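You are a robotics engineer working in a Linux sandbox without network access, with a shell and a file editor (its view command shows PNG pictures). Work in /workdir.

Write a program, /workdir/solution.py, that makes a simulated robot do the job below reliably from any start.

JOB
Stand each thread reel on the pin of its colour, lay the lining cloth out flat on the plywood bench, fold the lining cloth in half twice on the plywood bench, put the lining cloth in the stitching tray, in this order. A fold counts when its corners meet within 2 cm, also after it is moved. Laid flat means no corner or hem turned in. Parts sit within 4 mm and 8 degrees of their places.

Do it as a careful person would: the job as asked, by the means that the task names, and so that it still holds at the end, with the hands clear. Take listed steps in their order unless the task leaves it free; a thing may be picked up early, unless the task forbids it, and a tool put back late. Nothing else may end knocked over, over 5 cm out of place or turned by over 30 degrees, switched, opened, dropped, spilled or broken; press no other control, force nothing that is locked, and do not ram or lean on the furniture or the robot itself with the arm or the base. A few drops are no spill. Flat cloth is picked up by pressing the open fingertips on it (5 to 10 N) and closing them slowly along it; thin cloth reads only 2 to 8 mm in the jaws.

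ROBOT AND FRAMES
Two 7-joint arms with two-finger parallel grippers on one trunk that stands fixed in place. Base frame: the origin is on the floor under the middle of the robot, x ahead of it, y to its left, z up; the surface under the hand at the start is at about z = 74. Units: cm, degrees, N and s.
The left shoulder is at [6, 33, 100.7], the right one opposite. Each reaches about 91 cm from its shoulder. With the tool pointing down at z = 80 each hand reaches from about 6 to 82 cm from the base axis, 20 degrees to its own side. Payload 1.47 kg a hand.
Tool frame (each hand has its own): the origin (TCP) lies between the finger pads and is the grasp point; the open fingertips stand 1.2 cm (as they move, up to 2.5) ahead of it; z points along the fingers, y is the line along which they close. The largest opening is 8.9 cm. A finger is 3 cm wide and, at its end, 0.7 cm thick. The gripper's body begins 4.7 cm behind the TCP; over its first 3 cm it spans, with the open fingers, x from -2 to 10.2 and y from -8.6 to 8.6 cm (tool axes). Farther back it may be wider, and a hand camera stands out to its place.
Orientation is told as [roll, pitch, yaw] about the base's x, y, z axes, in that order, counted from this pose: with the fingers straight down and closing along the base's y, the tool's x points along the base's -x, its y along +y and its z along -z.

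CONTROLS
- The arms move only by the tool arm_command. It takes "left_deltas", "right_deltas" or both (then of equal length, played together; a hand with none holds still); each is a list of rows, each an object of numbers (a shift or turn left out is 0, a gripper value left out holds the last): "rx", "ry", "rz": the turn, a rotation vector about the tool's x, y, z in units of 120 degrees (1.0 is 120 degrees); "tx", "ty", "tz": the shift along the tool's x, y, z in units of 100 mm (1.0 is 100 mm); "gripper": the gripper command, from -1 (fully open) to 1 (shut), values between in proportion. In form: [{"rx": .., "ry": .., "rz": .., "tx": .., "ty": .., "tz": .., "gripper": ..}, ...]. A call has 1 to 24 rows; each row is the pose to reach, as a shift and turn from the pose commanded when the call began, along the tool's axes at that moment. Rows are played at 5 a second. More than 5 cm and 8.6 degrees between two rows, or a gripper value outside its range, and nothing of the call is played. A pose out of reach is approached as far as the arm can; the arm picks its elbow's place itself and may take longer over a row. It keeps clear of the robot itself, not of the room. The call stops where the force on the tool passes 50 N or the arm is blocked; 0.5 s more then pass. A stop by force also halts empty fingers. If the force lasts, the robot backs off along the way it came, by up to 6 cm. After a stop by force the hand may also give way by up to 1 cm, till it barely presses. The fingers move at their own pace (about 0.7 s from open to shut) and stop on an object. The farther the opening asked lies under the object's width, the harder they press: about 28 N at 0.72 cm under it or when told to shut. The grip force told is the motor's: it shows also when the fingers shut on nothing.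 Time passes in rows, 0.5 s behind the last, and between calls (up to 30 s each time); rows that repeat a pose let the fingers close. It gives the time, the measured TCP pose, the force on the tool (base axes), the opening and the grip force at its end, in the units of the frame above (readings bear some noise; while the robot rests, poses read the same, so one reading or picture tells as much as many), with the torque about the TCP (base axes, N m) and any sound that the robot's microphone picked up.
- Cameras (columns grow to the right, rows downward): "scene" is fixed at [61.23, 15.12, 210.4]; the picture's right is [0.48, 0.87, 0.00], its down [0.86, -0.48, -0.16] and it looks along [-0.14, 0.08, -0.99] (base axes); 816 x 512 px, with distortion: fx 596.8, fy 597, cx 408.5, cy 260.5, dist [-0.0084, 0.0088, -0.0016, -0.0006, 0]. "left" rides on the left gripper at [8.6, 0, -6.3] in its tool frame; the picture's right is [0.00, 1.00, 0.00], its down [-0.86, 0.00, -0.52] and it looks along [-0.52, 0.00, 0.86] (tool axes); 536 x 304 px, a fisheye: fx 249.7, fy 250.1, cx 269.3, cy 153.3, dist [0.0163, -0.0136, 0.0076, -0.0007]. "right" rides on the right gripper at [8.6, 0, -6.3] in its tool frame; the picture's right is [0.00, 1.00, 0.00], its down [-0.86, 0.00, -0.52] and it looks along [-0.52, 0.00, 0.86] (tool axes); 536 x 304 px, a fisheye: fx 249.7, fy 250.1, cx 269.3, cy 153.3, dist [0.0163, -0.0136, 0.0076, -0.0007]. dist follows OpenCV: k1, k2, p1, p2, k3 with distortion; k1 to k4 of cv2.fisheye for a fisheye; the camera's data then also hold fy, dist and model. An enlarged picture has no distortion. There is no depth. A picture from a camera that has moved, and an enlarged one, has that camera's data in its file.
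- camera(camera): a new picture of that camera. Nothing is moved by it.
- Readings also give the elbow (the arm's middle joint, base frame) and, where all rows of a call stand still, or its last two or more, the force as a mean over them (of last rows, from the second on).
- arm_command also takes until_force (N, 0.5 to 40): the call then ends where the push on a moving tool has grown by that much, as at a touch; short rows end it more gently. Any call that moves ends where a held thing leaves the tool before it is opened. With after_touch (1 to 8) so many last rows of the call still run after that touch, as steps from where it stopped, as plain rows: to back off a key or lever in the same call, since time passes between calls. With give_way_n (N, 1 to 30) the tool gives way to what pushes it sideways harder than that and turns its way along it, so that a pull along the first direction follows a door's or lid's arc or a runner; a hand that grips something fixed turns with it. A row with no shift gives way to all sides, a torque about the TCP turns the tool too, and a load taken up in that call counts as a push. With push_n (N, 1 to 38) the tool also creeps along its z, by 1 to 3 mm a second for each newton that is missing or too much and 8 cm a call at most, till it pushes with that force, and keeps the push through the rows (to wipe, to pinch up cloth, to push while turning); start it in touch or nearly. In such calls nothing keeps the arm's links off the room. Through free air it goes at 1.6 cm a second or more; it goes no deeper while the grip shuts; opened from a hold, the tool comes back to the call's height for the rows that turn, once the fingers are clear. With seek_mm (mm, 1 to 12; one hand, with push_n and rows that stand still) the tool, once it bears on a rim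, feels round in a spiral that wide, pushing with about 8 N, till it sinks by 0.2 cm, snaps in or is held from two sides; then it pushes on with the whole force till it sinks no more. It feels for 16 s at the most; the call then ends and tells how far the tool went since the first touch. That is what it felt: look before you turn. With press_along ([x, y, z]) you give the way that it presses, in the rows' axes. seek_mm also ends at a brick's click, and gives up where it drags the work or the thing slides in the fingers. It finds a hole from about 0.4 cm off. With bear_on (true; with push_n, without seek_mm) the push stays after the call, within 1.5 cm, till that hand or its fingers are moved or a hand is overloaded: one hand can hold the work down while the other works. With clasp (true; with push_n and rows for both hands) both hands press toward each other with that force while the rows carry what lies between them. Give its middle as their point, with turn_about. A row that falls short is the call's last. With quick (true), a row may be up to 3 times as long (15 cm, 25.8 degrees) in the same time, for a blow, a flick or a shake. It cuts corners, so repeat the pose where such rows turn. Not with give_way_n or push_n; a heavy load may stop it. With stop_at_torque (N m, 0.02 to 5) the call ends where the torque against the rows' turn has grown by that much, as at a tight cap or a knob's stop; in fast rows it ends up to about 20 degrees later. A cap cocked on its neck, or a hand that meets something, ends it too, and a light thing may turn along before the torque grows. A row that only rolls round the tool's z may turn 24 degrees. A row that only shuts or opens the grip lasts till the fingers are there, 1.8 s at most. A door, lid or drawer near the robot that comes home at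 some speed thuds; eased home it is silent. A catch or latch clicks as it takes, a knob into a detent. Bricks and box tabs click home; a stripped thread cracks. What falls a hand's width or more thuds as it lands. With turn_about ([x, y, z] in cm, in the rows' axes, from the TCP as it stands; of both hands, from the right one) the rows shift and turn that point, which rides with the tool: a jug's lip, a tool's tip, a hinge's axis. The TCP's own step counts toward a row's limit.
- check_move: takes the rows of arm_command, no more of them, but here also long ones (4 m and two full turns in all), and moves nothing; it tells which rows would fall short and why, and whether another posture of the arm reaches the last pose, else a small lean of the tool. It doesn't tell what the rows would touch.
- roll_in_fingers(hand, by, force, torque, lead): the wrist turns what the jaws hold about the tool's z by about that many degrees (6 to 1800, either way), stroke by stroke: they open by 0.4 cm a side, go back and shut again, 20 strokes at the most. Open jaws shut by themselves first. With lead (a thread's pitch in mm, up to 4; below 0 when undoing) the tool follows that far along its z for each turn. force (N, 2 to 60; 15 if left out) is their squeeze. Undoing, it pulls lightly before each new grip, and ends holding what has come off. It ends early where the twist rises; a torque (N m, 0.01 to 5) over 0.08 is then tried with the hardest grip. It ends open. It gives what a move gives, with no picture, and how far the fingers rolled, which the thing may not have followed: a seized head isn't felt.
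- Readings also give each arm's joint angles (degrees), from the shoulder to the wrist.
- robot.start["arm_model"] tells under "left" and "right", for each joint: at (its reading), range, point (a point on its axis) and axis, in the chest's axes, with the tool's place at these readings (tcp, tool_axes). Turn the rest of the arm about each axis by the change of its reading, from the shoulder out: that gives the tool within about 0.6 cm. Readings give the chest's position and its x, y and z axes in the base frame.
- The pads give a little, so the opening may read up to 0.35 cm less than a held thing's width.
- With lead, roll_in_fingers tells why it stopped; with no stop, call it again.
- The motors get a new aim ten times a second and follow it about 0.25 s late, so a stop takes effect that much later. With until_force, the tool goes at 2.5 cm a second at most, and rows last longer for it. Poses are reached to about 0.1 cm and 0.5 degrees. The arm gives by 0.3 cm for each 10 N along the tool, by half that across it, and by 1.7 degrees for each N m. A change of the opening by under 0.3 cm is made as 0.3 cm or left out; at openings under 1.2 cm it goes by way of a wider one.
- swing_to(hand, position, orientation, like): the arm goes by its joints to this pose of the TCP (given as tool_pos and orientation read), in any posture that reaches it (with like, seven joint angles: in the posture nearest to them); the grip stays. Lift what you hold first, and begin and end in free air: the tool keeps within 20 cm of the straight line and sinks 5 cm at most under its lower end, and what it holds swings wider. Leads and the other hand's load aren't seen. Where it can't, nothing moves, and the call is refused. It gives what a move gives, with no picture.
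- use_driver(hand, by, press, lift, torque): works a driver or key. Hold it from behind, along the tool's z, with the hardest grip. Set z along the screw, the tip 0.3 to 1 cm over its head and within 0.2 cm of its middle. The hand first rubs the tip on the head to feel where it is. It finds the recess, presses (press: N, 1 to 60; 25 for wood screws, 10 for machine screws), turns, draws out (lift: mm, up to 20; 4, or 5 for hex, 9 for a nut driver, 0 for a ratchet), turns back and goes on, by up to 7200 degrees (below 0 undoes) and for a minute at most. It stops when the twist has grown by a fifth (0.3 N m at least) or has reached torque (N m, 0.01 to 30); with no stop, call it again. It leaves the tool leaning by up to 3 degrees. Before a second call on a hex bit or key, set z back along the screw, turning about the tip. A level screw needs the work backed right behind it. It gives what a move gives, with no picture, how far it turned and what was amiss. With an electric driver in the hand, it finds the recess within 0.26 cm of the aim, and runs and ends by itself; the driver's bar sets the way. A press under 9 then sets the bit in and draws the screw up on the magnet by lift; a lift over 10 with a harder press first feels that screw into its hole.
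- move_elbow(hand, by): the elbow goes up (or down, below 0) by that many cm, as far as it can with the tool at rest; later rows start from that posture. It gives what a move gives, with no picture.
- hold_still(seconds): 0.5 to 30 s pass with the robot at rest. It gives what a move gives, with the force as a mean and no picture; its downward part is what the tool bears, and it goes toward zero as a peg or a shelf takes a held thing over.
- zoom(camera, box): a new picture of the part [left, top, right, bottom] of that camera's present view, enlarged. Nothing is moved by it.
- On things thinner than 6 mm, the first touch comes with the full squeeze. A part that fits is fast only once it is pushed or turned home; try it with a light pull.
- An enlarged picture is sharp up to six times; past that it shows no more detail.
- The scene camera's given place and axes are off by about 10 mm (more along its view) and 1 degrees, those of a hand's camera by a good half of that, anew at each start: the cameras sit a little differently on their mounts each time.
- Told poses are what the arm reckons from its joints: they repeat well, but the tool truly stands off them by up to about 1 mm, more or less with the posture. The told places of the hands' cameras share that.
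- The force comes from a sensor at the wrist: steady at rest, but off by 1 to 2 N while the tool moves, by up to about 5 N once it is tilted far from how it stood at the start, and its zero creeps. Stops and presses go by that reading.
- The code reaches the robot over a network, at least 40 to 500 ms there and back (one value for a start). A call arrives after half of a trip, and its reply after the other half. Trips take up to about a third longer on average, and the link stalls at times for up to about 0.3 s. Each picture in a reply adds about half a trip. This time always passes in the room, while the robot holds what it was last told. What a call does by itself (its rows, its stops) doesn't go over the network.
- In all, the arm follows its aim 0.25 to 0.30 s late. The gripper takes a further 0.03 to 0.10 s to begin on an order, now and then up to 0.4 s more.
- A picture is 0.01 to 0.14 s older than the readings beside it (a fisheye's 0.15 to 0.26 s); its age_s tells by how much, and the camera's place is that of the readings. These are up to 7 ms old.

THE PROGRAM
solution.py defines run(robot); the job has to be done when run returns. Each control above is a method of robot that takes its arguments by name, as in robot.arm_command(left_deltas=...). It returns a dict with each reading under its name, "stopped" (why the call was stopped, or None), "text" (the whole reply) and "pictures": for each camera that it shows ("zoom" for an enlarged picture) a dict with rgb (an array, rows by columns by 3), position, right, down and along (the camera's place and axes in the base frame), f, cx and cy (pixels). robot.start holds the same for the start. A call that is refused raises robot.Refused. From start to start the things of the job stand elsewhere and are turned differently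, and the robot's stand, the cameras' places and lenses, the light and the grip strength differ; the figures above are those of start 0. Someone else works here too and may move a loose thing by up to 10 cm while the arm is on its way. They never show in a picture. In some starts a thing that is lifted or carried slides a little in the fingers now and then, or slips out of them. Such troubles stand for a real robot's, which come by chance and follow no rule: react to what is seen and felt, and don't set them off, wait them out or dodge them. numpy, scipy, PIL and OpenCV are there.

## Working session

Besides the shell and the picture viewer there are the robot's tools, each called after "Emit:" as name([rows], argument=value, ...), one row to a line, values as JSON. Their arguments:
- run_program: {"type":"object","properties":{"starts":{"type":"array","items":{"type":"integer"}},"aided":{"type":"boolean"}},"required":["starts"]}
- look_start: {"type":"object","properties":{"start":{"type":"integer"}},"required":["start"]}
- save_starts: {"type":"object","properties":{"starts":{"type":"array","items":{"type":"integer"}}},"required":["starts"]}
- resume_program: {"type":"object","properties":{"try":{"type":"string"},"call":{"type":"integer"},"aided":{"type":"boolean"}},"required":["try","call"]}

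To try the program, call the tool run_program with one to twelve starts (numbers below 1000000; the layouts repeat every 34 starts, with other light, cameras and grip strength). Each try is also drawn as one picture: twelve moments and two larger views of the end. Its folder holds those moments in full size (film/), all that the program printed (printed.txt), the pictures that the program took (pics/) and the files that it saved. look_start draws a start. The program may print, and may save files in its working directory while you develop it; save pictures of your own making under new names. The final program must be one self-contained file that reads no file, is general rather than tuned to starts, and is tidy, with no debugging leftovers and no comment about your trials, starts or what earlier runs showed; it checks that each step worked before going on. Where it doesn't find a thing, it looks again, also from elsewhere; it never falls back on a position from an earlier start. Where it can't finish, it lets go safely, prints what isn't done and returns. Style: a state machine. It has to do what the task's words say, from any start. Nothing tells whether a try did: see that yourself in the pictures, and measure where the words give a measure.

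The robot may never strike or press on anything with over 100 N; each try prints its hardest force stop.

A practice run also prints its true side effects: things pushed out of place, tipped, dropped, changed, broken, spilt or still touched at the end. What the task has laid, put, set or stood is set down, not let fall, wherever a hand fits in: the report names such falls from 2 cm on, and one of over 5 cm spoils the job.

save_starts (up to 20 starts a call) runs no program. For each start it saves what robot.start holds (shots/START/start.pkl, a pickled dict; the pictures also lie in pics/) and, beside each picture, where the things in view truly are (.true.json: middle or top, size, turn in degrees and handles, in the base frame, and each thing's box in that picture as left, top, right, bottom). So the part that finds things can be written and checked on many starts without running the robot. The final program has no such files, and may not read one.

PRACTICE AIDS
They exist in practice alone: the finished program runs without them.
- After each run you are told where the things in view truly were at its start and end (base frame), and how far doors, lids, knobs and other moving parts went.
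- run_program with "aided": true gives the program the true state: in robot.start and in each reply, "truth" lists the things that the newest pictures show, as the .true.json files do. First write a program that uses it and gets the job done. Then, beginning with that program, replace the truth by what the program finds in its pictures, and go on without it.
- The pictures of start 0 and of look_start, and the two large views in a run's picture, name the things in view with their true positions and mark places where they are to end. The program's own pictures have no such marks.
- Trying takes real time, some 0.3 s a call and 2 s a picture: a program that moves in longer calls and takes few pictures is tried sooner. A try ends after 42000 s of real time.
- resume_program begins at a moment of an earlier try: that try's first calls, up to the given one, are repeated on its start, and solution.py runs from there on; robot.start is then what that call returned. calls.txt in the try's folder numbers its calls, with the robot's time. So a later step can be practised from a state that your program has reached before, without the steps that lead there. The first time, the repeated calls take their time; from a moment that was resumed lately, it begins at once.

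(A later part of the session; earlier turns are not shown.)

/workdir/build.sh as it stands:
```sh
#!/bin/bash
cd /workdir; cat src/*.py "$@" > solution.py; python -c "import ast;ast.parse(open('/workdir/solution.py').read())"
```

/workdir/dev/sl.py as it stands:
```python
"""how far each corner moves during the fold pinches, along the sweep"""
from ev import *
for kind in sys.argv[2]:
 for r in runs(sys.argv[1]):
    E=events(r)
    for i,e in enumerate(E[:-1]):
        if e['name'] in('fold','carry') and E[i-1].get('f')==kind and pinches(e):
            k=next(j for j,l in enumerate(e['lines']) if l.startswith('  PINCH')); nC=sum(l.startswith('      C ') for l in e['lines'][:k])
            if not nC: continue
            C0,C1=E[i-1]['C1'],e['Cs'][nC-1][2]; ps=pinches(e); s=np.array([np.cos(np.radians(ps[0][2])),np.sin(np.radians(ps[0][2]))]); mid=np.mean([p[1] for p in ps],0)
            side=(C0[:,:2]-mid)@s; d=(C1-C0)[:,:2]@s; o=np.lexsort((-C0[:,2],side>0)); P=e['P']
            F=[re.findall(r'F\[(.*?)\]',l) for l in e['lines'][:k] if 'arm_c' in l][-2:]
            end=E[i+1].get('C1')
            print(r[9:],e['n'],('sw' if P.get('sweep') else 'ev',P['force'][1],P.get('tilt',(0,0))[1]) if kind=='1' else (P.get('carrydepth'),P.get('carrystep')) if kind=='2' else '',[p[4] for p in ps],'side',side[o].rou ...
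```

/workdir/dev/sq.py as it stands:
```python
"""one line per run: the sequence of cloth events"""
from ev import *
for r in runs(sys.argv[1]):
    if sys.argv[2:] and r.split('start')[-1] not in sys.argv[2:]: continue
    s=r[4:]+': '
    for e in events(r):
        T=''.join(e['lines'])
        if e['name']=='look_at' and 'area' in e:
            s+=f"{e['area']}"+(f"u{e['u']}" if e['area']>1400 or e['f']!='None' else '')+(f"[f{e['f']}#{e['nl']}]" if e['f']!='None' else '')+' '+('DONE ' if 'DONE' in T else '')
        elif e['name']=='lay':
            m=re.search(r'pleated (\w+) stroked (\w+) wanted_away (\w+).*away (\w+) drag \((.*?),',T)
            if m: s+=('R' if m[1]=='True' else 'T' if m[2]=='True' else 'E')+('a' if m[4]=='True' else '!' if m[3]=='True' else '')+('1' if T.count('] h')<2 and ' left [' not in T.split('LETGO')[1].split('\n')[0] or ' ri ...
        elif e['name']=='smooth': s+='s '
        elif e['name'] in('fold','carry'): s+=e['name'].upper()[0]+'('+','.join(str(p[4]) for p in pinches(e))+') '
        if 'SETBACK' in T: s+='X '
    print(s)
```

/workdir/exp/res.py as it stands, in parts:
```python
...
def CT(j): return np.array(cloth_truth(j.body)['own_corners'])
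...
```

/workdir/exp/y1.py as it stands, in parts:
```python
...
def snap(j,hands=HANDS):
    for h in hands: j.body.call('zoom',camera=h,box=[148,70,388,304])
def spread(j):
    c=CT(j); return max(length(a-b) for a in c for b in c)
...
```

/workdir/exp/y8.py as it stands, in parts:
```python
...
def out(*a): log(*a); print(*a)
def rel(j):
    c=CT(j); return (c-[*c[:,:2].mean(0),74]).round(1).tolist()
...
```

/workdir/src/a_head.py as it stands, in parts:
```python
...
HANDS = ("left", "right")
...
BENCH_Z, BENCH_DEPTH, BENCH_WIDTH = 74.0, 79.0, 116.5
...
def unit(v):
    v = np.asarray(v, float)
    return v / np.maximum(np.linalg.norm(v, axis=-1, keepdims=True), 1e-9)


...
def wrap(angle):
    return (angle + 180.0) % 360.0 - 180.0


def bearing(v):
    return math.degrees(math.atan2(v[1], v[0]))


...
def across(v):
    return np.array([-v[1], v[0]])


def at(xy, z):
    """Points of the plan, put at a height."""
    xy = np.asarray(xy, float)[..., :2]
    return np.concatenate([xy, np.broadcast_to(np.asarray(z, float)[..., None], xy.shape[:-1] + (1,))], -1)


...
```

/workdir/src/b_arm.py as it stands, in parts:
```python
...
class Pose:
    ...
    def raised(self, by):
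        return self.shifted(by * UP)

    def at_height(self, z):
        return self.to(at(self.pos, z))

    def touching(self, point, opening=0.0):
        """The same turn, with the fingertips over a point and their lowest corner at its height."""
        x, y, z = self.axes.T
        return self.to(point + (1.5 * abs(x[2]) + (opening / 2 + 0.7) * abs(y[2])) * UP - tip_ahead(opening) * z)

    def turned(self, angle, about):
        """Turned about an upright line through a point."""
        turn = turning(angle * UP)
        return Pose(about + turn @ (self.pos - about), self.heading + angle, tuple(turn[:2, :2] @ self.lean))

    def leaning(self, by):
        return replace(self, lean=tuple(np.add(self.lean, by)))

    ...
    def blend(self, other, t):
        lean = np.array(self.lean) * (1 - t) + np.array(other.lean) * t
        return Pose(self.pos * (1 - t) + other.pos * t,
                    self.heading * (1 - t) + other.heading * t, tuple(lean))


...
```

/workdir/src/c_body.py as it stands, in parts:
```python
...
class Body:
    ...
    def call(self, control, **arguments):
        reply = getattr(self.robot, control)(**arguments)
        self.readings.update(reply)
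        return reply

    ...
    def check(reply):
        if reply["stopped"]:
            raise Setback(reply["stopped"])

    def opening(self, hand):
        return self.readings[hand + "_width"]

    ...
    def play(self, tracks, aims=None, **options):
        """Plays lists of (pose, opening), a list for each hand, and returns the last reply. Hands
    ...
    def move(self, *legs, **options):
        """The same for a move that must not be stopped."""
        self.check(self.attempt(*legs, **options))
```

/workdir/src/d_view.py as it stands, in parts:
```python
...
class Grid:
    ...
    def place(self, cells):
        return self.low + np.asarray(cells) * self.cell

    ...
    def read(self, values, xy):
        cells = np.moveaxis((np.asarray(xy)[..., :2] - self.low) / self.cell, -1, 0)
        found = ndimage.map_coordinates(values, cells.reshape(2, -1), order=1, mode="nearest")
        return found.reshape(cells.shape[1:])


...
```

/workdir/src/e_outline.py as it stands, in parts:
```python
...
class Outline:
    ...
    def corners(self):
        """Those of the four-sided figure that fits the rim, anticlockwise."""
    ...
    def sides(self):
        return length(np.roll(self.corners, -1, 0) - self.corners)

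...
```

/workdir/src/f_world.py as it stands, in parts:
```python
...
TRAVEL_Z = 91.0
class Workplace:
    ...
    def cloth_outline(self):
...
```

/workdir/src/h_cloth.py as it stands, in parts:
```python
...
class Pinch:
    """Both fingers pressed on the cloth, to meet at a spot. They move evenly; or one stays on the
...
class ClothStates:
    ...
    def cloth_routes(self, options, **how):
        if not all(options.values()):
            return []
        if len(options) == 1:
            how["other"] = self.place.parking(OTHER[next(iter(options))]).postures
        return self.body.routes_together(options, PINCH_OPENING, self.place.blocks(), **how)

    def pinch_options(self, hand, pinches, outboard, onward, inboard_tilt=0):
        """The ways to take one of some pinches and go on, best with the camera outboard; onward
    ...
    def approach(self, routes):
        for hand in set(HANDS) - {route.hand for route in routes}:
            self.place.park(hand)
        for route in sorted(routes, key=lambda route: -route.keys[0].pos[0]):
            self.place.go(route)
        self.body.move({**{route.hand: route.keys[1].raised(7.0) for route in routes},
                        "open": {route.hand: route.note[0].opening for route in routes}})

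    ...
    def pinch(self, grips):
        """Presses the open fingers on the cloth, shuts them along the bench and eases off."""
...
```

Emit:
resume_program(try="022_start20", call=117, aided=true)

```text
start 20: the program ran to its end; ended at 342 s after 26 calls; force stops 0; side effects: none; picture: runs/028_start20/film.png
truly, at the start (base frame, cm): stitching tray middle [53.5, -31.5, 76.7], turned -107.0 degrees; thread reel middle [48.2, 25.4, 76.8], turned 66.0 degrees; thread reel middle [65.4, 40.9, 76.8], turned 28.0 degrees; thread reel middle [46.1, 39.0, 77.7], turned -103.0 degrees; thread reel middle [52.1, 37.6, 77.7], turned -103.0 degrees; thread reel middle [55.7, 26.3, 76.8], turned 60.0 degrees; lining cloth middle [50.4, 6.6, 76.1], its own corners [[56.4, 12.8, 74.1], [61.0, 2.3, 74.1], [47.2, -4.9, 74.1], [38.3, 17.3, 74.1]], 28% lying open; plywood bench top [64.5, 0.7, 74.0], turned -90.0 degrees; stitching tray top [50.1, -30.4, 74.5], turned -107.0 degrees; reel board middle [46.1, 39.0, 74.4], turned -103.0 degrees
truly, at the end (base frame, cm): stitching tray middle [53.5, -31.5, 76.7], turned -107.0 degrees; thread reel middle [57.8, 49.4, 76.8], turned 91.0 degrees; thread reel middle [65.4, 40.9, 76.8], turned 28.0 degrees; thread reel middle [46.1, 39.0, 77.7], turned -103.0 degrees; thread reel middle [52.1, 37.6, 77.7], turned -103.0 degrees; thread reel middle [51.7, 49.5, 76.8], turned 88.0 degrees; lining cloth middle [49.6, -32.3, 74.9], its own corners [[62.0, -27.2, 74.9], [61.7, -26.6, 74.9], [61.9, -27.6, 76.2], [62.3, -26.9, 74.8]], 25% lying open; plywood bench top [64.5, 0.7, 74.0], turned -90.0 degrees; stitching tray top [50.1, -30.4, 74.5], turned -107.0 degrees; reel board middle [46.1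, 39.0, 74.4], turned -103.0 degrees
[[0.1, -0.0, 0.2], [-0.5, 0.8, 0.2], [0.0, -0.3, 1.7], [0.3, -0.3, 0.1]]
plans [(17, 2, 'right'), (89, 3, 'left')]
pinched 0.73 [[0.4, 0.5, 0.0], [0.5, 0.6, 0.0], [0.5, 0.9, -0.3], [0.4, 0.5, 0.0]]
before rim 0.68 [[0.0, -0.2, 0.1], [-0.4, 0.5, 0.2], [0.1, 0.1, 0.5], [0.2, -0.4, 0.1]]
over rim 0.68 [[0.0, -0.2, 0.2], [-0.4, 0.3, 0.1], [0.1, 0.1, 0.8], [0.2, -0.2, 0.1]]
in 0.68 [[0.0, -0.2, 0.9], [-0.3, 0.4, 0.9], [0.0, -0.3, 2.0], [0.3, 0.0, 0.8]]
down 0.68 [[0.1, -0.1, 0.9], [-0.3, 0.5, 0.9], [-0.0, -0.3, 2.1], [0.3, 0.1, 0.8]]
open 5.04 [[0.0, -0.1, 0.9], [-0.3, 0.4, 0.9], [0.0, -0.2, 2.0], [0.3, 0.1, 0.8]]
CARRIED spread 1.7 area 395 sides [21.62 18.54 21.82 17.44] uneven 0.4 in True [[0.0, -0.1, 0.9], [-0.3, 0.5, 0.9], [-0.1, -0.5, 2.2], [0.3, 0.2, 0.8]]
```

```bash
cd /workdir; python dev/mz.py
```

```text
6
```

View /workdir/tmp/a.png

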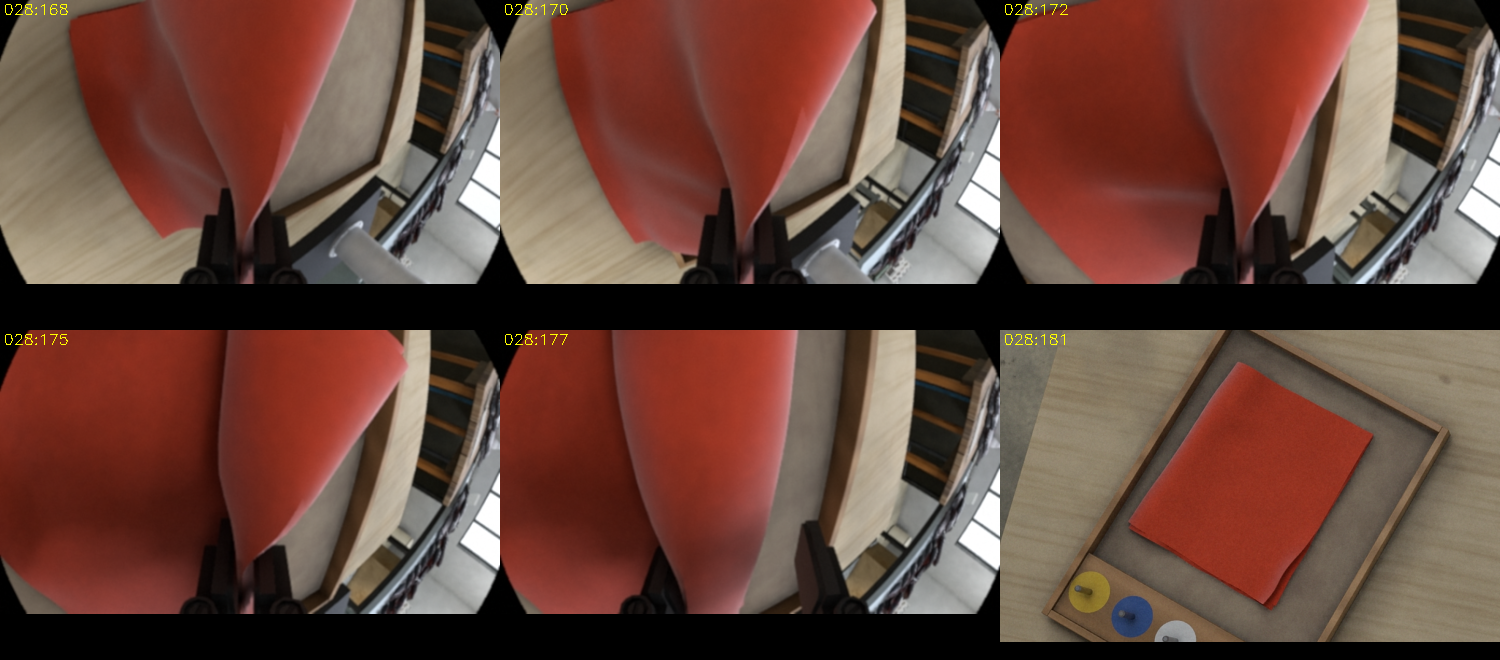

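```bash
cd /workdir; cat > exp/y9.py <<'E'

F=dict(d=5.8,out=1.5,step=0.17,force=20.,short=.7,lean=30.,high=10.,zrel=.7,wrel=4.)
def mid_routes(self,corners,k,hand):
    middles=(np.roll(corners,-1,0)+corners)/2; inward=across(unit(corners[k-3]-corners[k])); far=across(unit(corners[k-2]-corners[k-1]))
    goal=middles[k-2]-(F['d']-F['short'])*far; swing=wrap(bearing(far)-bearing(inward))
    def onward(pinch,turn):
        u=unit(goal-pinch.spot); H=F['high']; end=turn.turned(-swing*-1,turn.pos).leaning(-F['lean']*u); mid=turn.blend(end,.5)
        keys=[turn.touching(at(pinch.spot+.5*u,BENCH_Z+2.5)),mid.touching(at(pinch.spot+.8*H*u,BENCH_Z+H)),end.touching(at(goal-1.2*H*u,BENCH_Z+H)),
              end.touching(at(goal-2.*u,BENCH_Z+3.)),end.touching(at(goal,BENCH_Z+F['zrel'])),end.touching(at(goal,BENCH_Z+F['zrel']),F['wrel'])]
        yield 0.,keys+[keys[-1].at_height(TRAVEL_Z)]
    return self.cloth_routes({hand:self.pinch_options(hand,[Pinch(middles[k]+F['d']*inward,inward,F['d']+F['out'],F['force'],step=F['step'])],np.array([1.,0]),onward)})
def mid_fold(j,**kw):
    F.update(kw); c=j.cloth.corners; sides=j.cloth.sides; k0=int(np.argmin(sides[:2]+sides[2:])); body=j.body
    k=min((k0,k0+2),key=lambda k:c[k,1]+c[k-3,1]); C0=CT(j)
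    route,=min(filter(None,[mid_routes(j,c,k,h) for h in HANDS]),key=total_price); hand=route.hand
    j.approach([route]); j.pinch({hand:route.note}); snap(j,[hand]); out('pinched',hand,body.opening(hand),(CT(j)-C0).round(1).tolist())
    L=[{hand:k} for k in route.keys[2:]]
    def see(name): body.call('camera',camera=hand); out(name,body.opening(hand),rel(j))
    body.move({**L[0],'speed':6.},*L[1:3],speed=12.); see('high')
    body.move(L[3],{**L[4],'speed':5.},speed=10.); see('down')
    a,b=route.keys[6:8]
    body.check(body.play({hand:[(a.blend(b,t),F['wrel']*t) for t in (*np.linspace(.3,1,4),1,1)]})); see('open')
    body.move({hand:b.raised(5.),'speed':5.},L[6]); j.holding={}
    o=j.cloth=j.place.cloth_outline()
    out('FOLDED',f'spread {spread(j):.1f} area {o.area:.0f} sides {o.sides} uneven {o.unevenness:.1f}',rel(j))
def experiment(name,j):
    j.cloth=j.place.cloth_outline(); out(CT(j).tolist())
    mid_fold(j)
E
./build.sh exp/dbg.py exp/res.py exp/y1.py exp/y8.py exp/y9.py
```

```text
(no output)
```

Emit:
resume_program(try="016_start20", call=92, aided=true)

```text
start 20: the program ran to its end; ended at 278 s after 21 calls; force stops 0; side effects: none; picture: runs/029_start20/film.png
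truly, at the start (base frame, cm): stitching tray middle [53.5, -31.5, 76.7], turned -107.0 degrees; thread reel middle [48.2, 25.4, 76.8], turned 66.0 degrees; thread reel middle [65.4, 40.9, 76.8], turned 28.0 degrees; thread reel middle [46.1, 39.0, 77.7], turned -103.0 degrees; thread reel middle [52.1, 37.6, 77.7], turned -103.0 degrees; thread reel middle [55.7, 26.3, 76.8], turned 60.0 degrees; lining cloth middle [50.4, 6.6, 76.1], its own corners [[56.4, 12.8, 74.1], [61.0, 2.3, 74.1], [47.2, -4.9, 74.1], [38.3, 17.3, 74.1]], 28% lying open; plywood bench top [64.5, 0.7, 74.0], turned -90.0 degrees; stitching tray top [50.1, -30.4, 74.5], turned -107.0 degrees; reel board middle [46.1, 39.0, 74.4], turned -103.0 degrees
truly, at the end (base frame, cm): stitching tray middle [53.5, -31.5, 76.7], turned -107.0 degrees; thread reel middle [57.8, 49.4, 76.8], turned 91.0 degrees; thread reel middle [65.4, 40.9, 76.8], turned 28.0 degrees; thread reel middle [46.1, 39.0, 77.7], turned -103.0 degrees; thread reel middle [52.1, 37.6, 77.7], turned -103.0 degrees; thread reel middle [51.7, 49.5, 76.8], turned 88.0 degrees; lining cloth middle [45.2, 19.0, 74.5], its own corners [[55.7, 28.2, 74.5], [53.3, 28.1, 74.6], [54.1, 27.1, 75.5], [55.9, 28.0, 74.1]], 26% lying open; plywood bench top [64.5, 0.7, 74.0], turned -90.0 degrees; stitching tray top [50.1, -30.4, 74.5], turned -107.0 degrees; reel board middle [46.1, 39.0, 74.4], turned -103.0 degrees
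[[55.8, 28.6, 74.6], [55.4, -8.8, 74.8], [55.5, -9.4, 74.1], [55.9, 28.3, 74.1]]
pinched left 0.39 [[-0.1, -0.4, 0.1], [-2.6, 1.1, 0.8], [-2.7, 0.9, 0.0], [0.0, -0.4, 0.1]]
high 0.39 [[1.1, 6.2, 0.6], [-1.4, -6.0, 8.8], [-1.0, -6.2, 8.3], [1.3, 5.9, 0.2]]
down 0.44 [[1.0, 0.6, 0.5], [-1.6, 0.2, 1.1], [-0.5, -1.1, 2.0], [1.2, 0.4, 0.1]]
open 3.95 [[1.0, 0.3, 0.5], [-1.5, 0.2, 0.6], [-0.6, -0.8, 1.5], [1.1, 0.1, 0.1]]
FOLDED spread 2.6 area 406 sides [21.59 18.62 21.62 18.64] uneven 0.5 [[1.0, 0.3, 0.5], [-1.5, 0.2, 0.6], [-0.6, -0.8, 1.5], [1.1, 0.1, 0.1]]
```

```bash
cd /workdir; python dev/mz.py
```

```text
6
```

View /workdir/tmp/a.png

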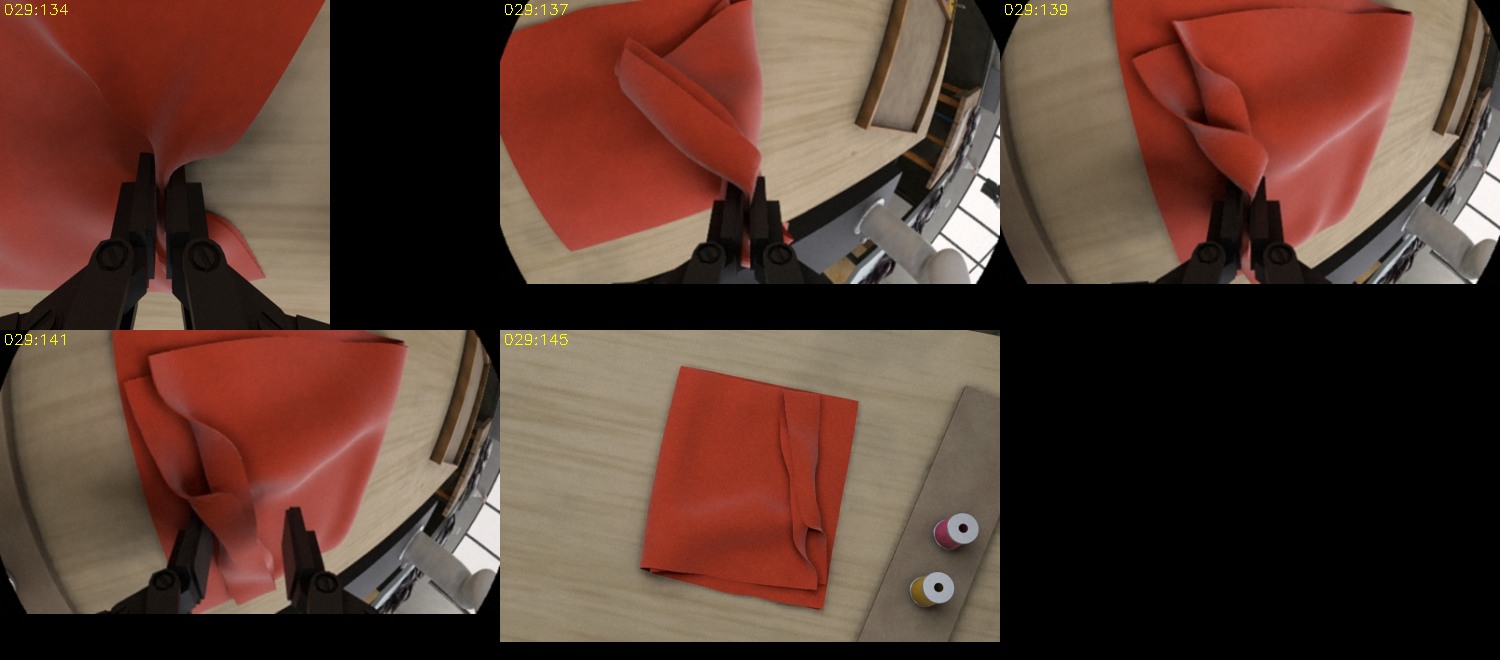

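```bash
cd /workdir; sed -i 's/    mid_fold(j)$/    mid_fold(j,d=4.4,lean=0.,wrel=3.)/' exp/y9.py; ./build.sh exp/dbg.py exp/res.py exp/y1.py exp/y8.py exp/y9.py
```

```text
(no output)
```

Emit:
resume_program(try="016_start20", call=92, aided=true)

```text
start 20: the program ran to its end; ended at 281 s after 21 calls; force stops 0; side effects: none; picture: runs/030_start20/film.png
truly, at the start (base frame, cm): stitching tray middle [53.5, -31.5, 76.7], turned -107.0 degrees; thread reel middle [48.2, 25.4, 76.8], turned 66.0 degrees; thread reel middle [65.4, 40.9, 76.8], turned 28.0 degrees; thread reel middle [46.1, 39.0, 77.7], turned -103.0 degrees; thread reel middle [52.1, 37.6, 77.7], turned -103.0 degrees; thread reel middle [55.7, 26.3, 76.8], turned 60.0 degrees; lining cloth middle [50.4, 6.6, 76.1], its own corners [[56.4, 12.8, 74.1], [61.0, 2.3, 74.1], [47.2, -4.9, 74.1], [38.3, 17.3, 74.1]], 28% lying open; plywood bench top [64.5, 0.7, 74.0], turned -90.0 degrees; stitching tray top [50.1, -30.4, 74.5], turned -107.0 degrees; reel board middle [46.1, 39.0, 74.4], turned -103.0 degrees
truly, at the end (base frame, cm): stitching tray middle [53.5, -31.5, 76.7], turned -107.0 degrees; thread reel middle [57.8, 49.4, 76.8], turned 91.0 degrees; thread reel middle [65.4, 40.9, 76.8], turned 28.0 degrees; thread reel middle [46.1, 39.0, 77.7], turned -103.0 degrees; thread reel middle [52.1, 37.6, 77.7], turned -103.0 degrees; thread reel middle [51.7, 49.5, 76.8], turned 88.0 degrees; lining cloth middle [45.4, 19.6, 74.3], its own corners [[55.7, 28.3, 74.2], [55.6, 28.9, 74.3], [55.7, 28.3, 75.1], [55.9, 28.0, 74.1]], 26% lying open; plywood bench top [64.5, 0.7, 74.0], turned -90.0 degrees; stitching tray top [50.1, -30.4, 74.5],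 turned -107.0 degrees; reel board middle [46.1, 39.0, 74.4], turned -103.0 degrees
[[55.8, 28.6, 74.6], [55.4, -8.8, 74.8], [55.5, -9.4, 74.1], [55.9, 28.3, 74.1]]
pinched left 0.6 [[-0.1, -0.4, 0.0], [-1.2, 0.2, 0.3], [-1.4, 0.3, 0.0], [0.0, -0.3, 0.1]]
high 0.57 [[2.8, 10.7, 0.6], [-2.2, -10.6, 7.3], [-3.5, -10.4, 6.0], [2.9, 10.4, 0.2]]
down 0.57 [[0.7, 3.9, 0.6], [-0.9, -3.6, 3.1], [-0.6, -3.9, 0.5], [0.9, 3.6, 0.2]]
open 2.96 [[0.1, 0.3, 0.5], [-0.2, 0.6, 1.9], [-0.0, -1.0, 2.9], [0.2, 0.0, 0.1]]
FOLDED spread 1.1 area 413 sides [21.68 19.01 21.56 18.78] uneven 0.5 [[-0.0, -0.1, 0.2], [-0.1, 0.5, 0.3], [-0.0, -0.1, 1.1], [0.2, -0.4, 0.1]]
```

Emit:
resume_program(try="016_start13", call=90, aided=true)

```text
start 13: the program ran to its end; ended at 228 s after 21 calls; force stops 0; side effects: none; picture: runs/031_start13/film.png
truly, at the start (base frame, cm): stitching tray middle [56.1, -23.8, 76.7], turned -84.0 degrees; thread reel middle [45.4, 55.4, 76.8], turned -98.0 degrees; thread reel middle [53.4, 29.1, 76.8], turned -127.0 degrees; thread reel middle [46.7, 44.2, 77.7], turned -91.0 degrees; thread reel middle [52.9, 44.1, 77.7], turned -91.0 degrees; thread reel middle [33.0, 28.0, 76.8], turned 43.0 degrees; lining cloth middle [50.4, 11.6, 76.1], its own corners [[56.4, 17.8, 74.1], [61.0, 7.3, 74.1], [47.2, 0.1, 74.1], [38.3, 22.3, 74.1]], 28% lying open; plywood bench top [64.5, 5.7, 74.0], turned -90.0 degrees; stitching tray top [52.7, -24.1, 74.5], turned -84.0 degrees; reel board middle [46.7, 44.2, 74.4], turned -91.0 degrees
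truly, at the end (base frame, cm): stitching tray middle [56.1, -23.8, 76.7], turned -84.0 degrees; thread reel middle [45.4, 55.4, 76.8], turned -98.0 degrees; thread reel middle [58.2, 54.0, 76.8], turned -99.0 degrees; thread reel middle [46.7, 44.2, 77.7], turned -91.0 degrees; thread reel middle [52.9, 44.1, 77.7], turned -91.0 degrees; thread reel middle [52.1, 54.0, 76.8], turned 80.0 degrees; lining cloth middle [45.1, 25.4, 74.2], its own corners [[55.4, 34.5, 74.2], [55.6, 34.3, 74.2], [55.1, 33.9, 74.3], [55.5, 33.8, 74.1]], 26% lying open; plywood bench top [64.5, 5.7, 74.0], turned -90.0 degrees; stitching tray top [52.7, -24.1, 74.5], turned -84.0 degrees; reel board middle [46.7, 44.2, 74.4], turned -91.0 degrees
[[55.4, 34.7, 74.5], [55.3, -2.6, 74.9], [54.7, -3.3, 75.0], [55.5, 34.0, 74.1]]
pinched left 0.73 [[0.0, -0.2, 0.0], [-1.1, -0.1, -0.7], [-1.0, -0.1, -0.9], [0.0, -0.2, 0.0]]
high 0.73 [[1.5, 10.7, 0.5], [-1.4, -10.2, 8.2], [-1.9, -10.4, 8.1], [1.6, 10.0, 0.1]]
down 0.73 [[0.6, 4.1, 0.5], [-0.6, -3.4, 3.1], [-0.5, -4.0, 0.7], [0.7, 3.4, 0.1]]
open 2.97 [[0.2, 0.5, 0.5], [-0.3, 0.3, 0.8], [-0.3, -0.5, 2.3], [0.3, -0.2, 0.1]]
FOLDED spread 0.7 area 410 sides [21.53 19.22 21.45 18.56] uneven 0.5 [[0.0, 0.4, 0.2], [0.2, 0.2, 0.2], [-0.3, -0.2, 0.3], [0.1, -0.3, 0.1]]
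```

```bash
cd /workdir; python dev/mz.py 030 031 cols=5 w=380 h=250
```

```text
10
```

View /workdir/tmp/a.png

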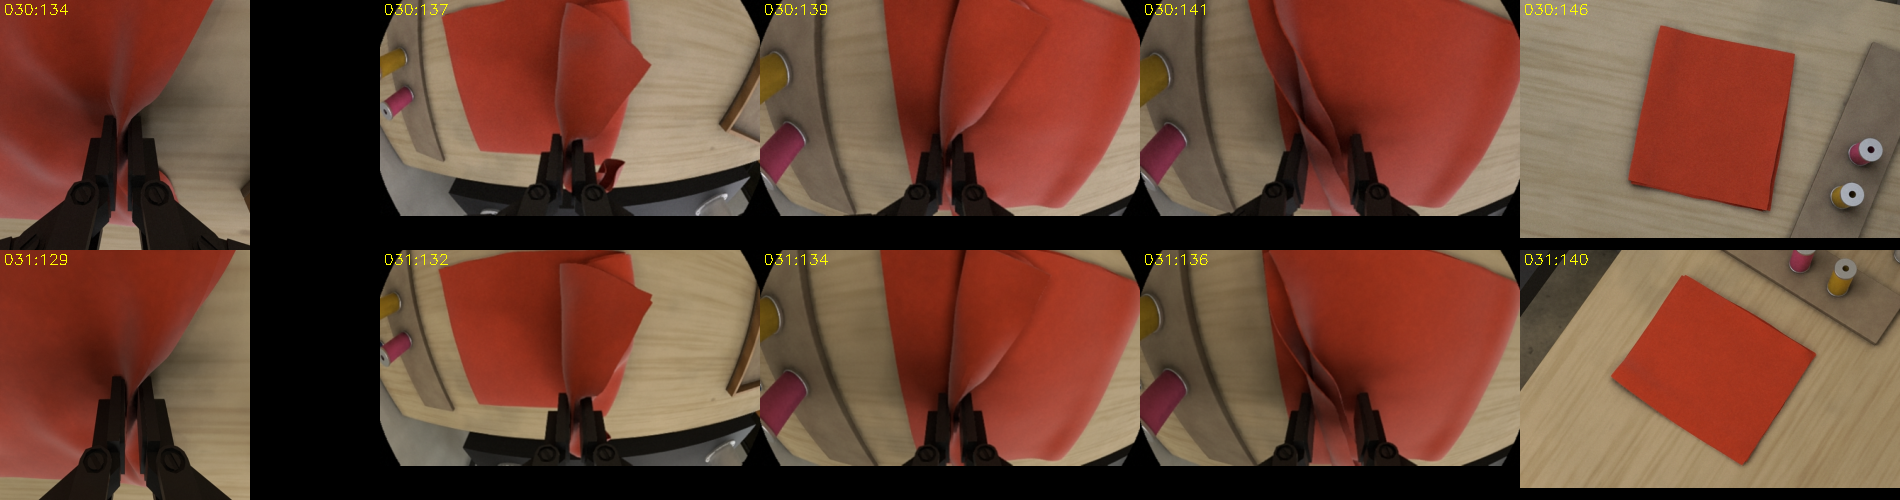

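```bash
cd /workdir/dev; head -3 sq.py fr.py hg.py sl.py rl.py ev.py looks.py | cut -c1-220; python rl.py 016 2>&1 | cut -c1-170 | head -120
```

```text
==> sq.py <==
"""one line per run: the sequence of cloth events"""
from ev import *
for r in runs(sys.argv[1]):

==> fr.py <==
"""fold and carry results by the true corners"""
from ev import *
import itertools

==> hg.py <==
"""corners while a fold hangs, lands and is let go: along the crease / back / up, in the order of the hanging layers"""
from ev import *
kind=sys.argv[2]

==> sl.py <==
"""how far each corner moves during the fold pinches, along the sweep"""
from ev import *
for kind in sys.argv[2]:

==> rl.py <==
"""where the held corners end, seen from the release spots"""
from ev import *
rows=[]

==> ev.py <==
"""events of a run's cloth stage"""
import re,glob,sys,json,ast,numpy as np
np.set_printoptions(precision=1,suppress=True,linewidth=200)

==> looks.py <==
"""montage of the outline pictures: looks.py NNN starts... [min=area]"""
from lib import *
from PIL import Image
Traceback (most recent call last):
  File "/workdir/dev/rl.py", line 16, in <module>
    if E[i+1]['area']>int(sys.argv[2]) or kind=='R': rows.append(s)
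                          ~~~~~~~~^^^
IndexError: list index out of range
```

```bash
cd /workdir/dev; cat ev.py sq.py looks.py; python sq.py 016 | cut -c1-700
```

```text
"""events of a run's cloth stage"""
import re,glob,sys,json,ast,numpy as np
np.set_printoptions(precision=1,suppress=True,linewidth=200)
def events(run):
    """list of states: dict(name, lines, C0, C1, P, t, look)"""
    out=[];C=None;P=None;t=0;n=0;cur=None
    for l in open(f'/workdir/runs/{run}/log.txt'):
        m=re.match(r'  #(\d+)(?: \[([\d.]+)s)?',l)
        if m: n=int(m.group(1)); t=float(m.group(2) or t)
        if l.startswith('PARAM'): P=ast.literal_eval(l[6:])
        elif l.startswith('STATE'): cur=dict(name=l.split()[1].replace('_cloth',''),lines=[],Cs=[],C0=C,P=P,t=t,n=n,run=run); out.append(cur)
        elif l.startswith('      C '):
            C=np.array([[float(x) for x in p.split(',')] for p in l.split()[1:5]]); cur['Cs'].append((n,t,C))
        elif l.startswith('  LOOK'):
            m=re.search(r'area (\d+).*uneven ([\d.]+) folds (\w+)',l); cur.update(area=int(m.group(1)),u=float(m.group(2)),f=m.group(3),nl=n)
            k=re.search(r'\(([\d.]+), (\[\[.*\]\])\)',l)
            if k: C=np.array(ast.literal_eval(k.group(2))); cur['open']=float(k.group(1))
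        if cur is not None: cur['lines'].append(l); cur['C1']=C
    return out
def runs(N): return [d.split('/')[-1] for d in sorted(glob.glob(f'/workdir/runs/{N}_start*'),key=lambda d:int(d.split('start')[-1]))]
def pinches(e):
    return [(m.group(1),np.array(m.group(2).split(),float),float(m.group(3)),m.group(4)=='True',float(m.group(5))) for l in e['lines'] for m in [re.match(r'  PINCH (\w+) spot \[(.*?)\] in (-?\d+).*ridge (\w+).* w ([\d.]+)',l)] if m]
"""one line per run: the sequence of cloth events"""
from ev import *
for r in runs(sys.argv[1]):
    if sys.argv[2:] and r.split('start')[-1] not in sys.argv[2:]: continue
    s=r[4:]+': '
    for e in events(r):
        T=''.join(e['lines'])
        if e['name']=='look_at' and 'area' in e:
            s+=f"{e['area']}"+(f"u{e['u']}" if e['area']>1400 or e['f']!='None' else '')+(f"[f{e['f']}#{e['nl']}]" if e['f']!='None' else '')+' '+('DONE ' if 'DONE' in T else '')
        elif e['name']=='lay':
            m=re.search(r'pleated (\w+) stroked (\w+) wanted_away (\w+).*away (\w+) drag \((.*?),',T)
            if m: s+=('R' if m[1]=='True' else 'T' if m[2]=='True' else 'E')+('a' if m[4]=='True' else '!' if m[3]=='True' else '')+('1' if T.count('] h')<2 and ' left [' not in T.split('LETGO')[1].split('\n')[0] or ' right [' not in T.split('LETGO')[1].split('\n')[0] else '')+' '
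        elif e['name']=='smooth': s+='s '
        elif e['name'] in('fold','carry'): s+=e['name'].upper()[0]+'('+','.join(str(p[4]) for p in pinches(e))+') '
        if 'SETBACK' in T: s+='X '
    print(s)
"""montage of the outline pictures: looks.py NNN starts... [min=area]"""
from lib import *
from PIL import Image
args=[a for a in sys.argv[2:] if '=' not in a]; kw=dict(a.split('=') for a in sys.argv[2:] if '=' in a)
S=int(kw.get('size',330)); C=int(kw.get('cols',6)); ims=[]
for d in sorted(glob.glob(f'/workdir/runs/{sys.argv[1]}_start*'),key=lambda d:int(d.split('start')[-1])):
    run=os.path.basename(d); st=run.split('start')[-1]
    if args and st not in args: continue
    V=None
    for l in open(d+'/log.txt'):
        m=re.match(r'  LOOK #(\d+) area (\d+).*uneven ([\d.]+) folds (\w+)',l)
        if not m: continue
        if 'f' in kw and m.group(4)[0] not in kw['f'] and int(m.group(2))<int(kw.get('min',9999)): continue
        V=V or run_views(run); n=max(k for k in V.ns if k<=int(m.group(1)) and V.J[k]['control']=='zoom'); v=V[n]
        g=Grid((15,-70),(105,70),.5); P=g.points(74.2); P=P[largest_patch(cloth_share(v.tones_at(P))>.5)][:,:2]
        c=(P.min(0)+P.max(0))/2; h=(P.max(0)-P.min(0)).max()/2+3
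        g=Grid(c-h,c+h,2*h/S); px=np.nan_to_num(v.pixels(g.points(74.2)),nan=-5).astype(np.float32)
        im=cv2.remap(v.rgb,px,None,cv2.INTER_LINEAR)[:S,:S].copy()
        for t in V.J[n].get('truth',[]):
            if t['name']=='lining cloth':
                for p in t['own_corners']: cv2.circle(im,tuple(((np.array(p[:2])-g.low)/g.cell).astype(int)[::-1].tolist()),3,(0,255,255),1)
        im=np.ascontiguousarray(im[::-1,::-1]); cv2.putText(im,f'{st}#{n} f{m.group(4)[0]} u{m.group(3)}',(3,14),0,.5,(0,0,255),1); ims.append(im)
ims=ims[int(kw.get('skip',0)):][:int(kw.get('n',30))]
while len(ims)%C: ims.append(ims[0]*0)
Image.fromarray(np.vstack([np.hstack(ims[i:i+C]) for i in range(0,len(ims),C)])).save('/workdir/tmp/a.png'); print(len(ims))
start1: 387 E 1074 X 1039 Ra 644 E 1309 Ra 1275 X 1245 R 1017 E1 769 E 1364 X 1326 Ra 1563u1.2[f0#220] F(0.18,0.18) 805u0.4[f1#235] F(1.41,0.3) 791u1.3[f1#246] F(0.41,0.33) 404u2.2[f2#258] C(0.3) 408u2.1[f2#270] DONE E 280 E 752 T 792 T 866 T 1165 X R 591 E 632 E 658 T 638 T 749 
start2: 380 T 1394 X 1356 R 1494u2.7 s 1533u1.2 s 1534u1.2 T 1563u1.4[f0#133] F() X 1565u1.3[f0#146] F() X 1566u1.2[f0#159] F(0.18,0.18) 814u0.5[f1#171] F(1.48,0.7) 730 E1 473 E 712 E 1377 X Ra 606 E 741 E 1540u1.8[f0#273] F(0.18,0.22) 805u1.2[f1#286] F(0.33,0.3) 417u2.6[f2#299] C(0.18) 539 T 790 E 842 E 1324 R 1550u1.3[f0#371] F(0.18,0.18) 817u0.5[f1#383] F(0.37,0.33) 420u1.3[f2#397] C(0.33) 396u0.6[f2#409] DONE E 614 
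start3: 465 X E1 656 T 1119 X 1084 T 1233 X 1188 X 1134 R 1198 X 1202 Ea 1491u0.9 s 1607u0.5[f0#207] F(0.2,0.24) 830u0.9[f1#219] F(0.29,0.59) 433 E 550 E 828 E 1402u3.4 Ta 1552u2.0[f0#295] F(0.2,0.2) 807u1.3[f1#307] F(0.33,0.29) 422u2.5[f2#321] C(0.29) 490 E 676 T 955 E 1494u2.4 s 1586u1.3 s 1173 Ra 1301 T 1400 R 475 T 732 
start4: 427 T 1350 Ta 1503u1.1 s 1600u1.1[f0#93] F(0.19,0.19) 790u0.8[f1#106] F(0.29,1.41) 746 E 1592u0.9[f0#134] F(0.19,0.19) 815u0.8[f1#148] F(0.32,0.29) 415u0.7[f2#162] C(1.31) 476 E 1008 Ta 1241 E 1523u0.8 s 1562u2.1 s 1508u2.8 X 1445u2.8 s 1443u3.3 R 1576u1.5[f0#285] F(0.19,0.19) 798u1.1[f1#299] F(1.28,1.28) 724 T1 526 E 730 E 912 T 859 T 749 E 1598u2.1[f0#403] F(0.19,0.19) 812u1.0[f1#415] F(0.32,0.29) 420u1.7[f2#429] C(0.32,0.19) 474 
start8: 375 E 1357 Ra 1532u3.8 s 1538u2.4 T 1485u0.4 s 1612u0.6[f0#113] F(0.21,0.21) 822u0.5[f1#125] F(0.27,0.27) 778 E 824 T 738 E 794 E 766 E 1440u0.9 s 1526u4.8 Ta 1540u1.0 s 1525u0.7 R 1330 Ta 1352 X 1350 E 1527u0.7 s 1544u0.4[f0#332] F(0.21,0.21) 856u1.7[f1#344] F(0.45,0.24) 772 T 787 T 766 E1 528 T 541 E 1194 X X X X 1248 E 1289 
start9: 414 T 882 E 1463u2.0 s 1474u2.4 s 1492u1.1 s 1491u1.1 X 1469u1.9 s 1484u1.8 s 1456u1.4 X 1450u1.7 s 1453u1.6 Ta 1555u1.0[f0#204] F(0.2,0.2) 806u0.6[f1#218] F(0.53,0.64) 395u3.0[f2#230] C(0.55,0.48) 394u2.4[f2#243] DONE E 238 T 309 E 922 T 1413u0.8 s 1428u2.5 s 1453u2.5 s 1522u1.5 R 1596u0.7[f0#357] F(0.2,0.15) 801u1.3[f1#369] F(0.64,0.33) 415u0.9[f2#383] C(0.2) 298 E 350 E 645 
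start10: 428 E 1525u1.6 s 1557u0.9 s 1531u0.9 Ra 1598u0.7[f0#100] F(0.19,0.19) 810u0.8[f1#112] F(0.31,0.68) 424u2.5[f2#127] C(0.19) 462 E 456 T 454 E 548 T 1242 T 1240 X 1240 T 1410u1.8 s 1487u2.0 s 1497u2.0[f0#279] F(0.19,0.19) 815 T1 423 T 1144 T 1115 X 1183 R 1342 Ta 1330 X 1298 X 1227 E1 521 E 
start13: 429 T 1561u2.9 s 1575u0.3[f0#76] F(0.2,0.2) 812u0.8[f1#90] F(0.35,0.29) 409u2.0[f2#104] C(0.2,0.33) 457 X E1 679 E 777 T 775 E 1402u2.2 X 1383 X 1369 Ta 1555u2.0[f0#228] F(0.2,0.2) 806u0.8[f1#243] F(0.33,0.68) 417u1.6[f2#257] C(0.2) 395 E 420 E 774 E 1161 T 1515u2.3 s 1485u1.9 R1 547 E 1064 X 889 E 1069 X 1053 Ta 1068 T 1506u2.6 s 1270 E1 520 
start16: 399 T 1558u2.9 s 1601u1.2 s 1594u1.1 X 1546u1.2 s 1588u1.2 s 1590u1.1 X 1535u1.7 s 1602u1.3 s 1613u1.3 s 1614u1.3 Ta 1615u1.1[f0#213] F(0.19,0.19) 821u0.5[f1#225] F(0.32,0.29) 393u1.7[f2#239] C(0.19) 361u2.8[f2#251] DONE E 302 E 641 E 1213 T 1263 X 1235 T 1552u2.8 s 1579u0.9[f0#356] F(0.19,0.19) 821u0.5[f1#370] F(0.29,0.32) 427u0.9[f2#383] C(0.19) 484 E 679 T 394 T 492 E 635 E 646 E 1363 
start17: 380 E 790 E 1328 R 1331 X 1336 X 1319 X 1280 T 1523u1.1[f0#151] F(0.67,0.18) 805u0.5[f1#165] F(0.3,0.22) 767 E 781 E 792 E 392 E 825 E 1093 X 1081 T 1310 T 1377 Ta 1573u0.9[f0#322] F(0.18,0.18) 807u0.3[f1#335] F(0.59,0.37) 395u0.6[f2#348] C(0.44,1.37) 433u1.4[f2#362] DONE T 353 E 520 E 597 E 1275 Ra 1382 
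start20: 429 E 1558u2.6 s 1601u0.4[f0#80] F(0.21,0.21) 822u0.4[f1#92] F(0.31,0.31) 425u1.0[f2#106] C(0.21) 358 E 803 E 794 E 843 E 1513u2.5 s 1518u1.6 X 1493u1.2 s 1500u1.8 X R1 1121 E 420 E 1083 X 1044 T 1247 Ra 1428u2.0 s 1318 X 1318 X 1297 X 1247 X 1252 R 1273 R 1380 X 1364 X 1341 Ea 1503u0.5 s 1507u0.6 X 1495u1.1 s 1492u0.9 X 1473u0.9 s 1503u0.8 s 1500u1.1 
start22: 340 E 1428u1.9 s 1439u2.5 s 1466u2.3 s 1491u3.0 X 1479u3.5 s 1494u3.1 s 1509u3.4 s 1478u3.8 X 1465u4.1 R 1233 X 1176 R 1348 X 1134 T 1448u1.2 s 1520u1.7 s 1542u1.8[f0#285] F(0.2,0.2) 822u1.7[f1#299] F(0.32,0.28) 436 E 466 E 826 E 1326 R 1586u0.4[f0#371] F(0.2,0.2) 810u0.4[f1#383] F(1.48,0.36) 754 E 787 E 1611u1.0[f0#424] F(0.2,0.2) 810u0.3[f1#436] F(0.28,0.28) 418u1.2[f2#450] C(0.2) 468 T 852 
```

```bash
cd /workdir/dev; python looks.py 016 2 4 8 9 10 f=0 min=1400 n=40 cols=8 size=245
```

```text
40
```

View /workdir/tmp/a.png

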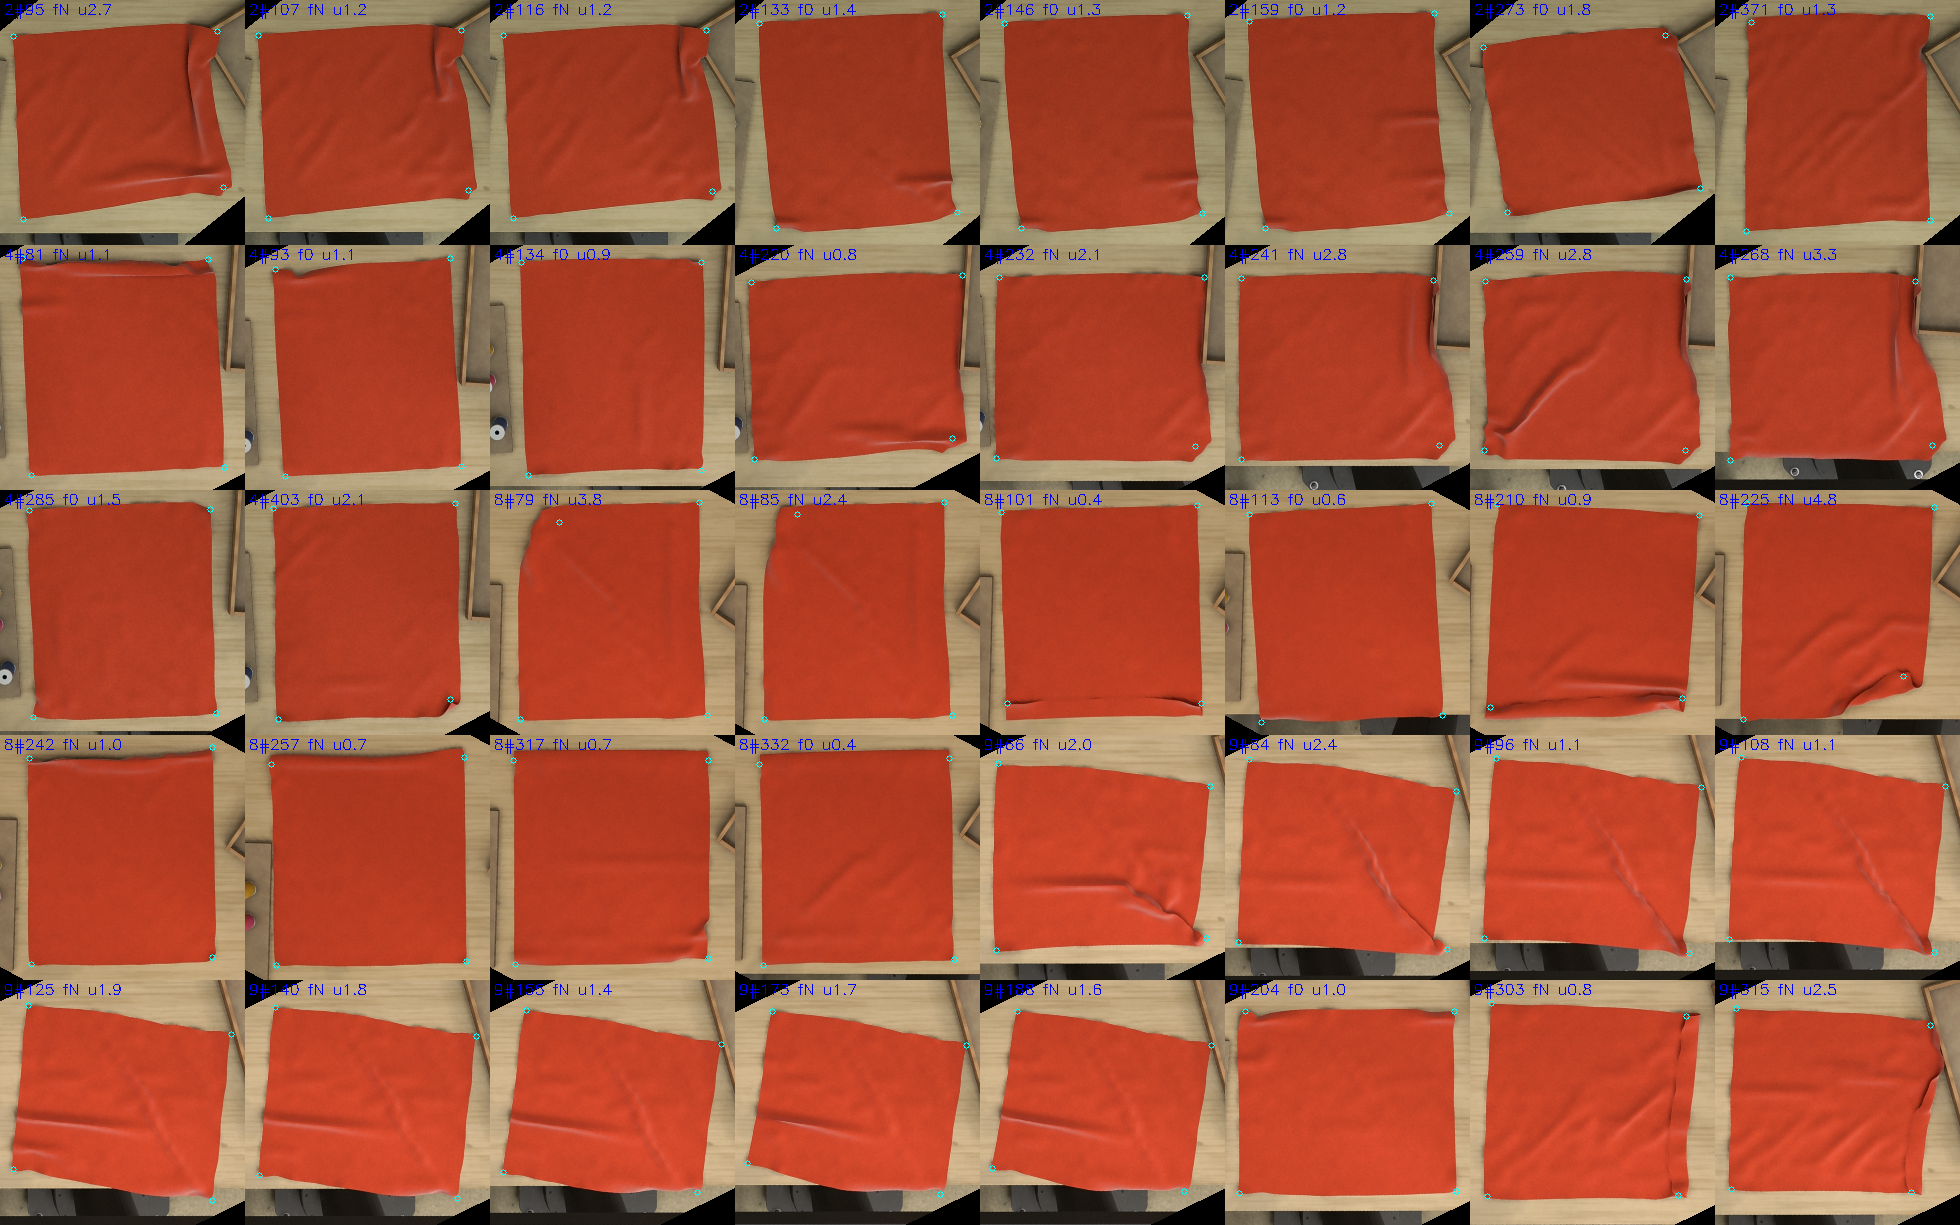

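```bash
cd /workdir/dev; python - <<'E'
s=open('looks.py').read()
s=s.replace("    V=None\n","    V=None; cnt=-1\n").replace("        if not m: continue\n","        if not m: continue\n        cnt+=1\n        if 'nth' in kw and str(cnt) not in kw['nth'].split(','): continue\n")
open('looks.py','w').write(s)
E
python looks.py 016 nth=0,1 n=24 cols=6 size=320
```

```text
24
```

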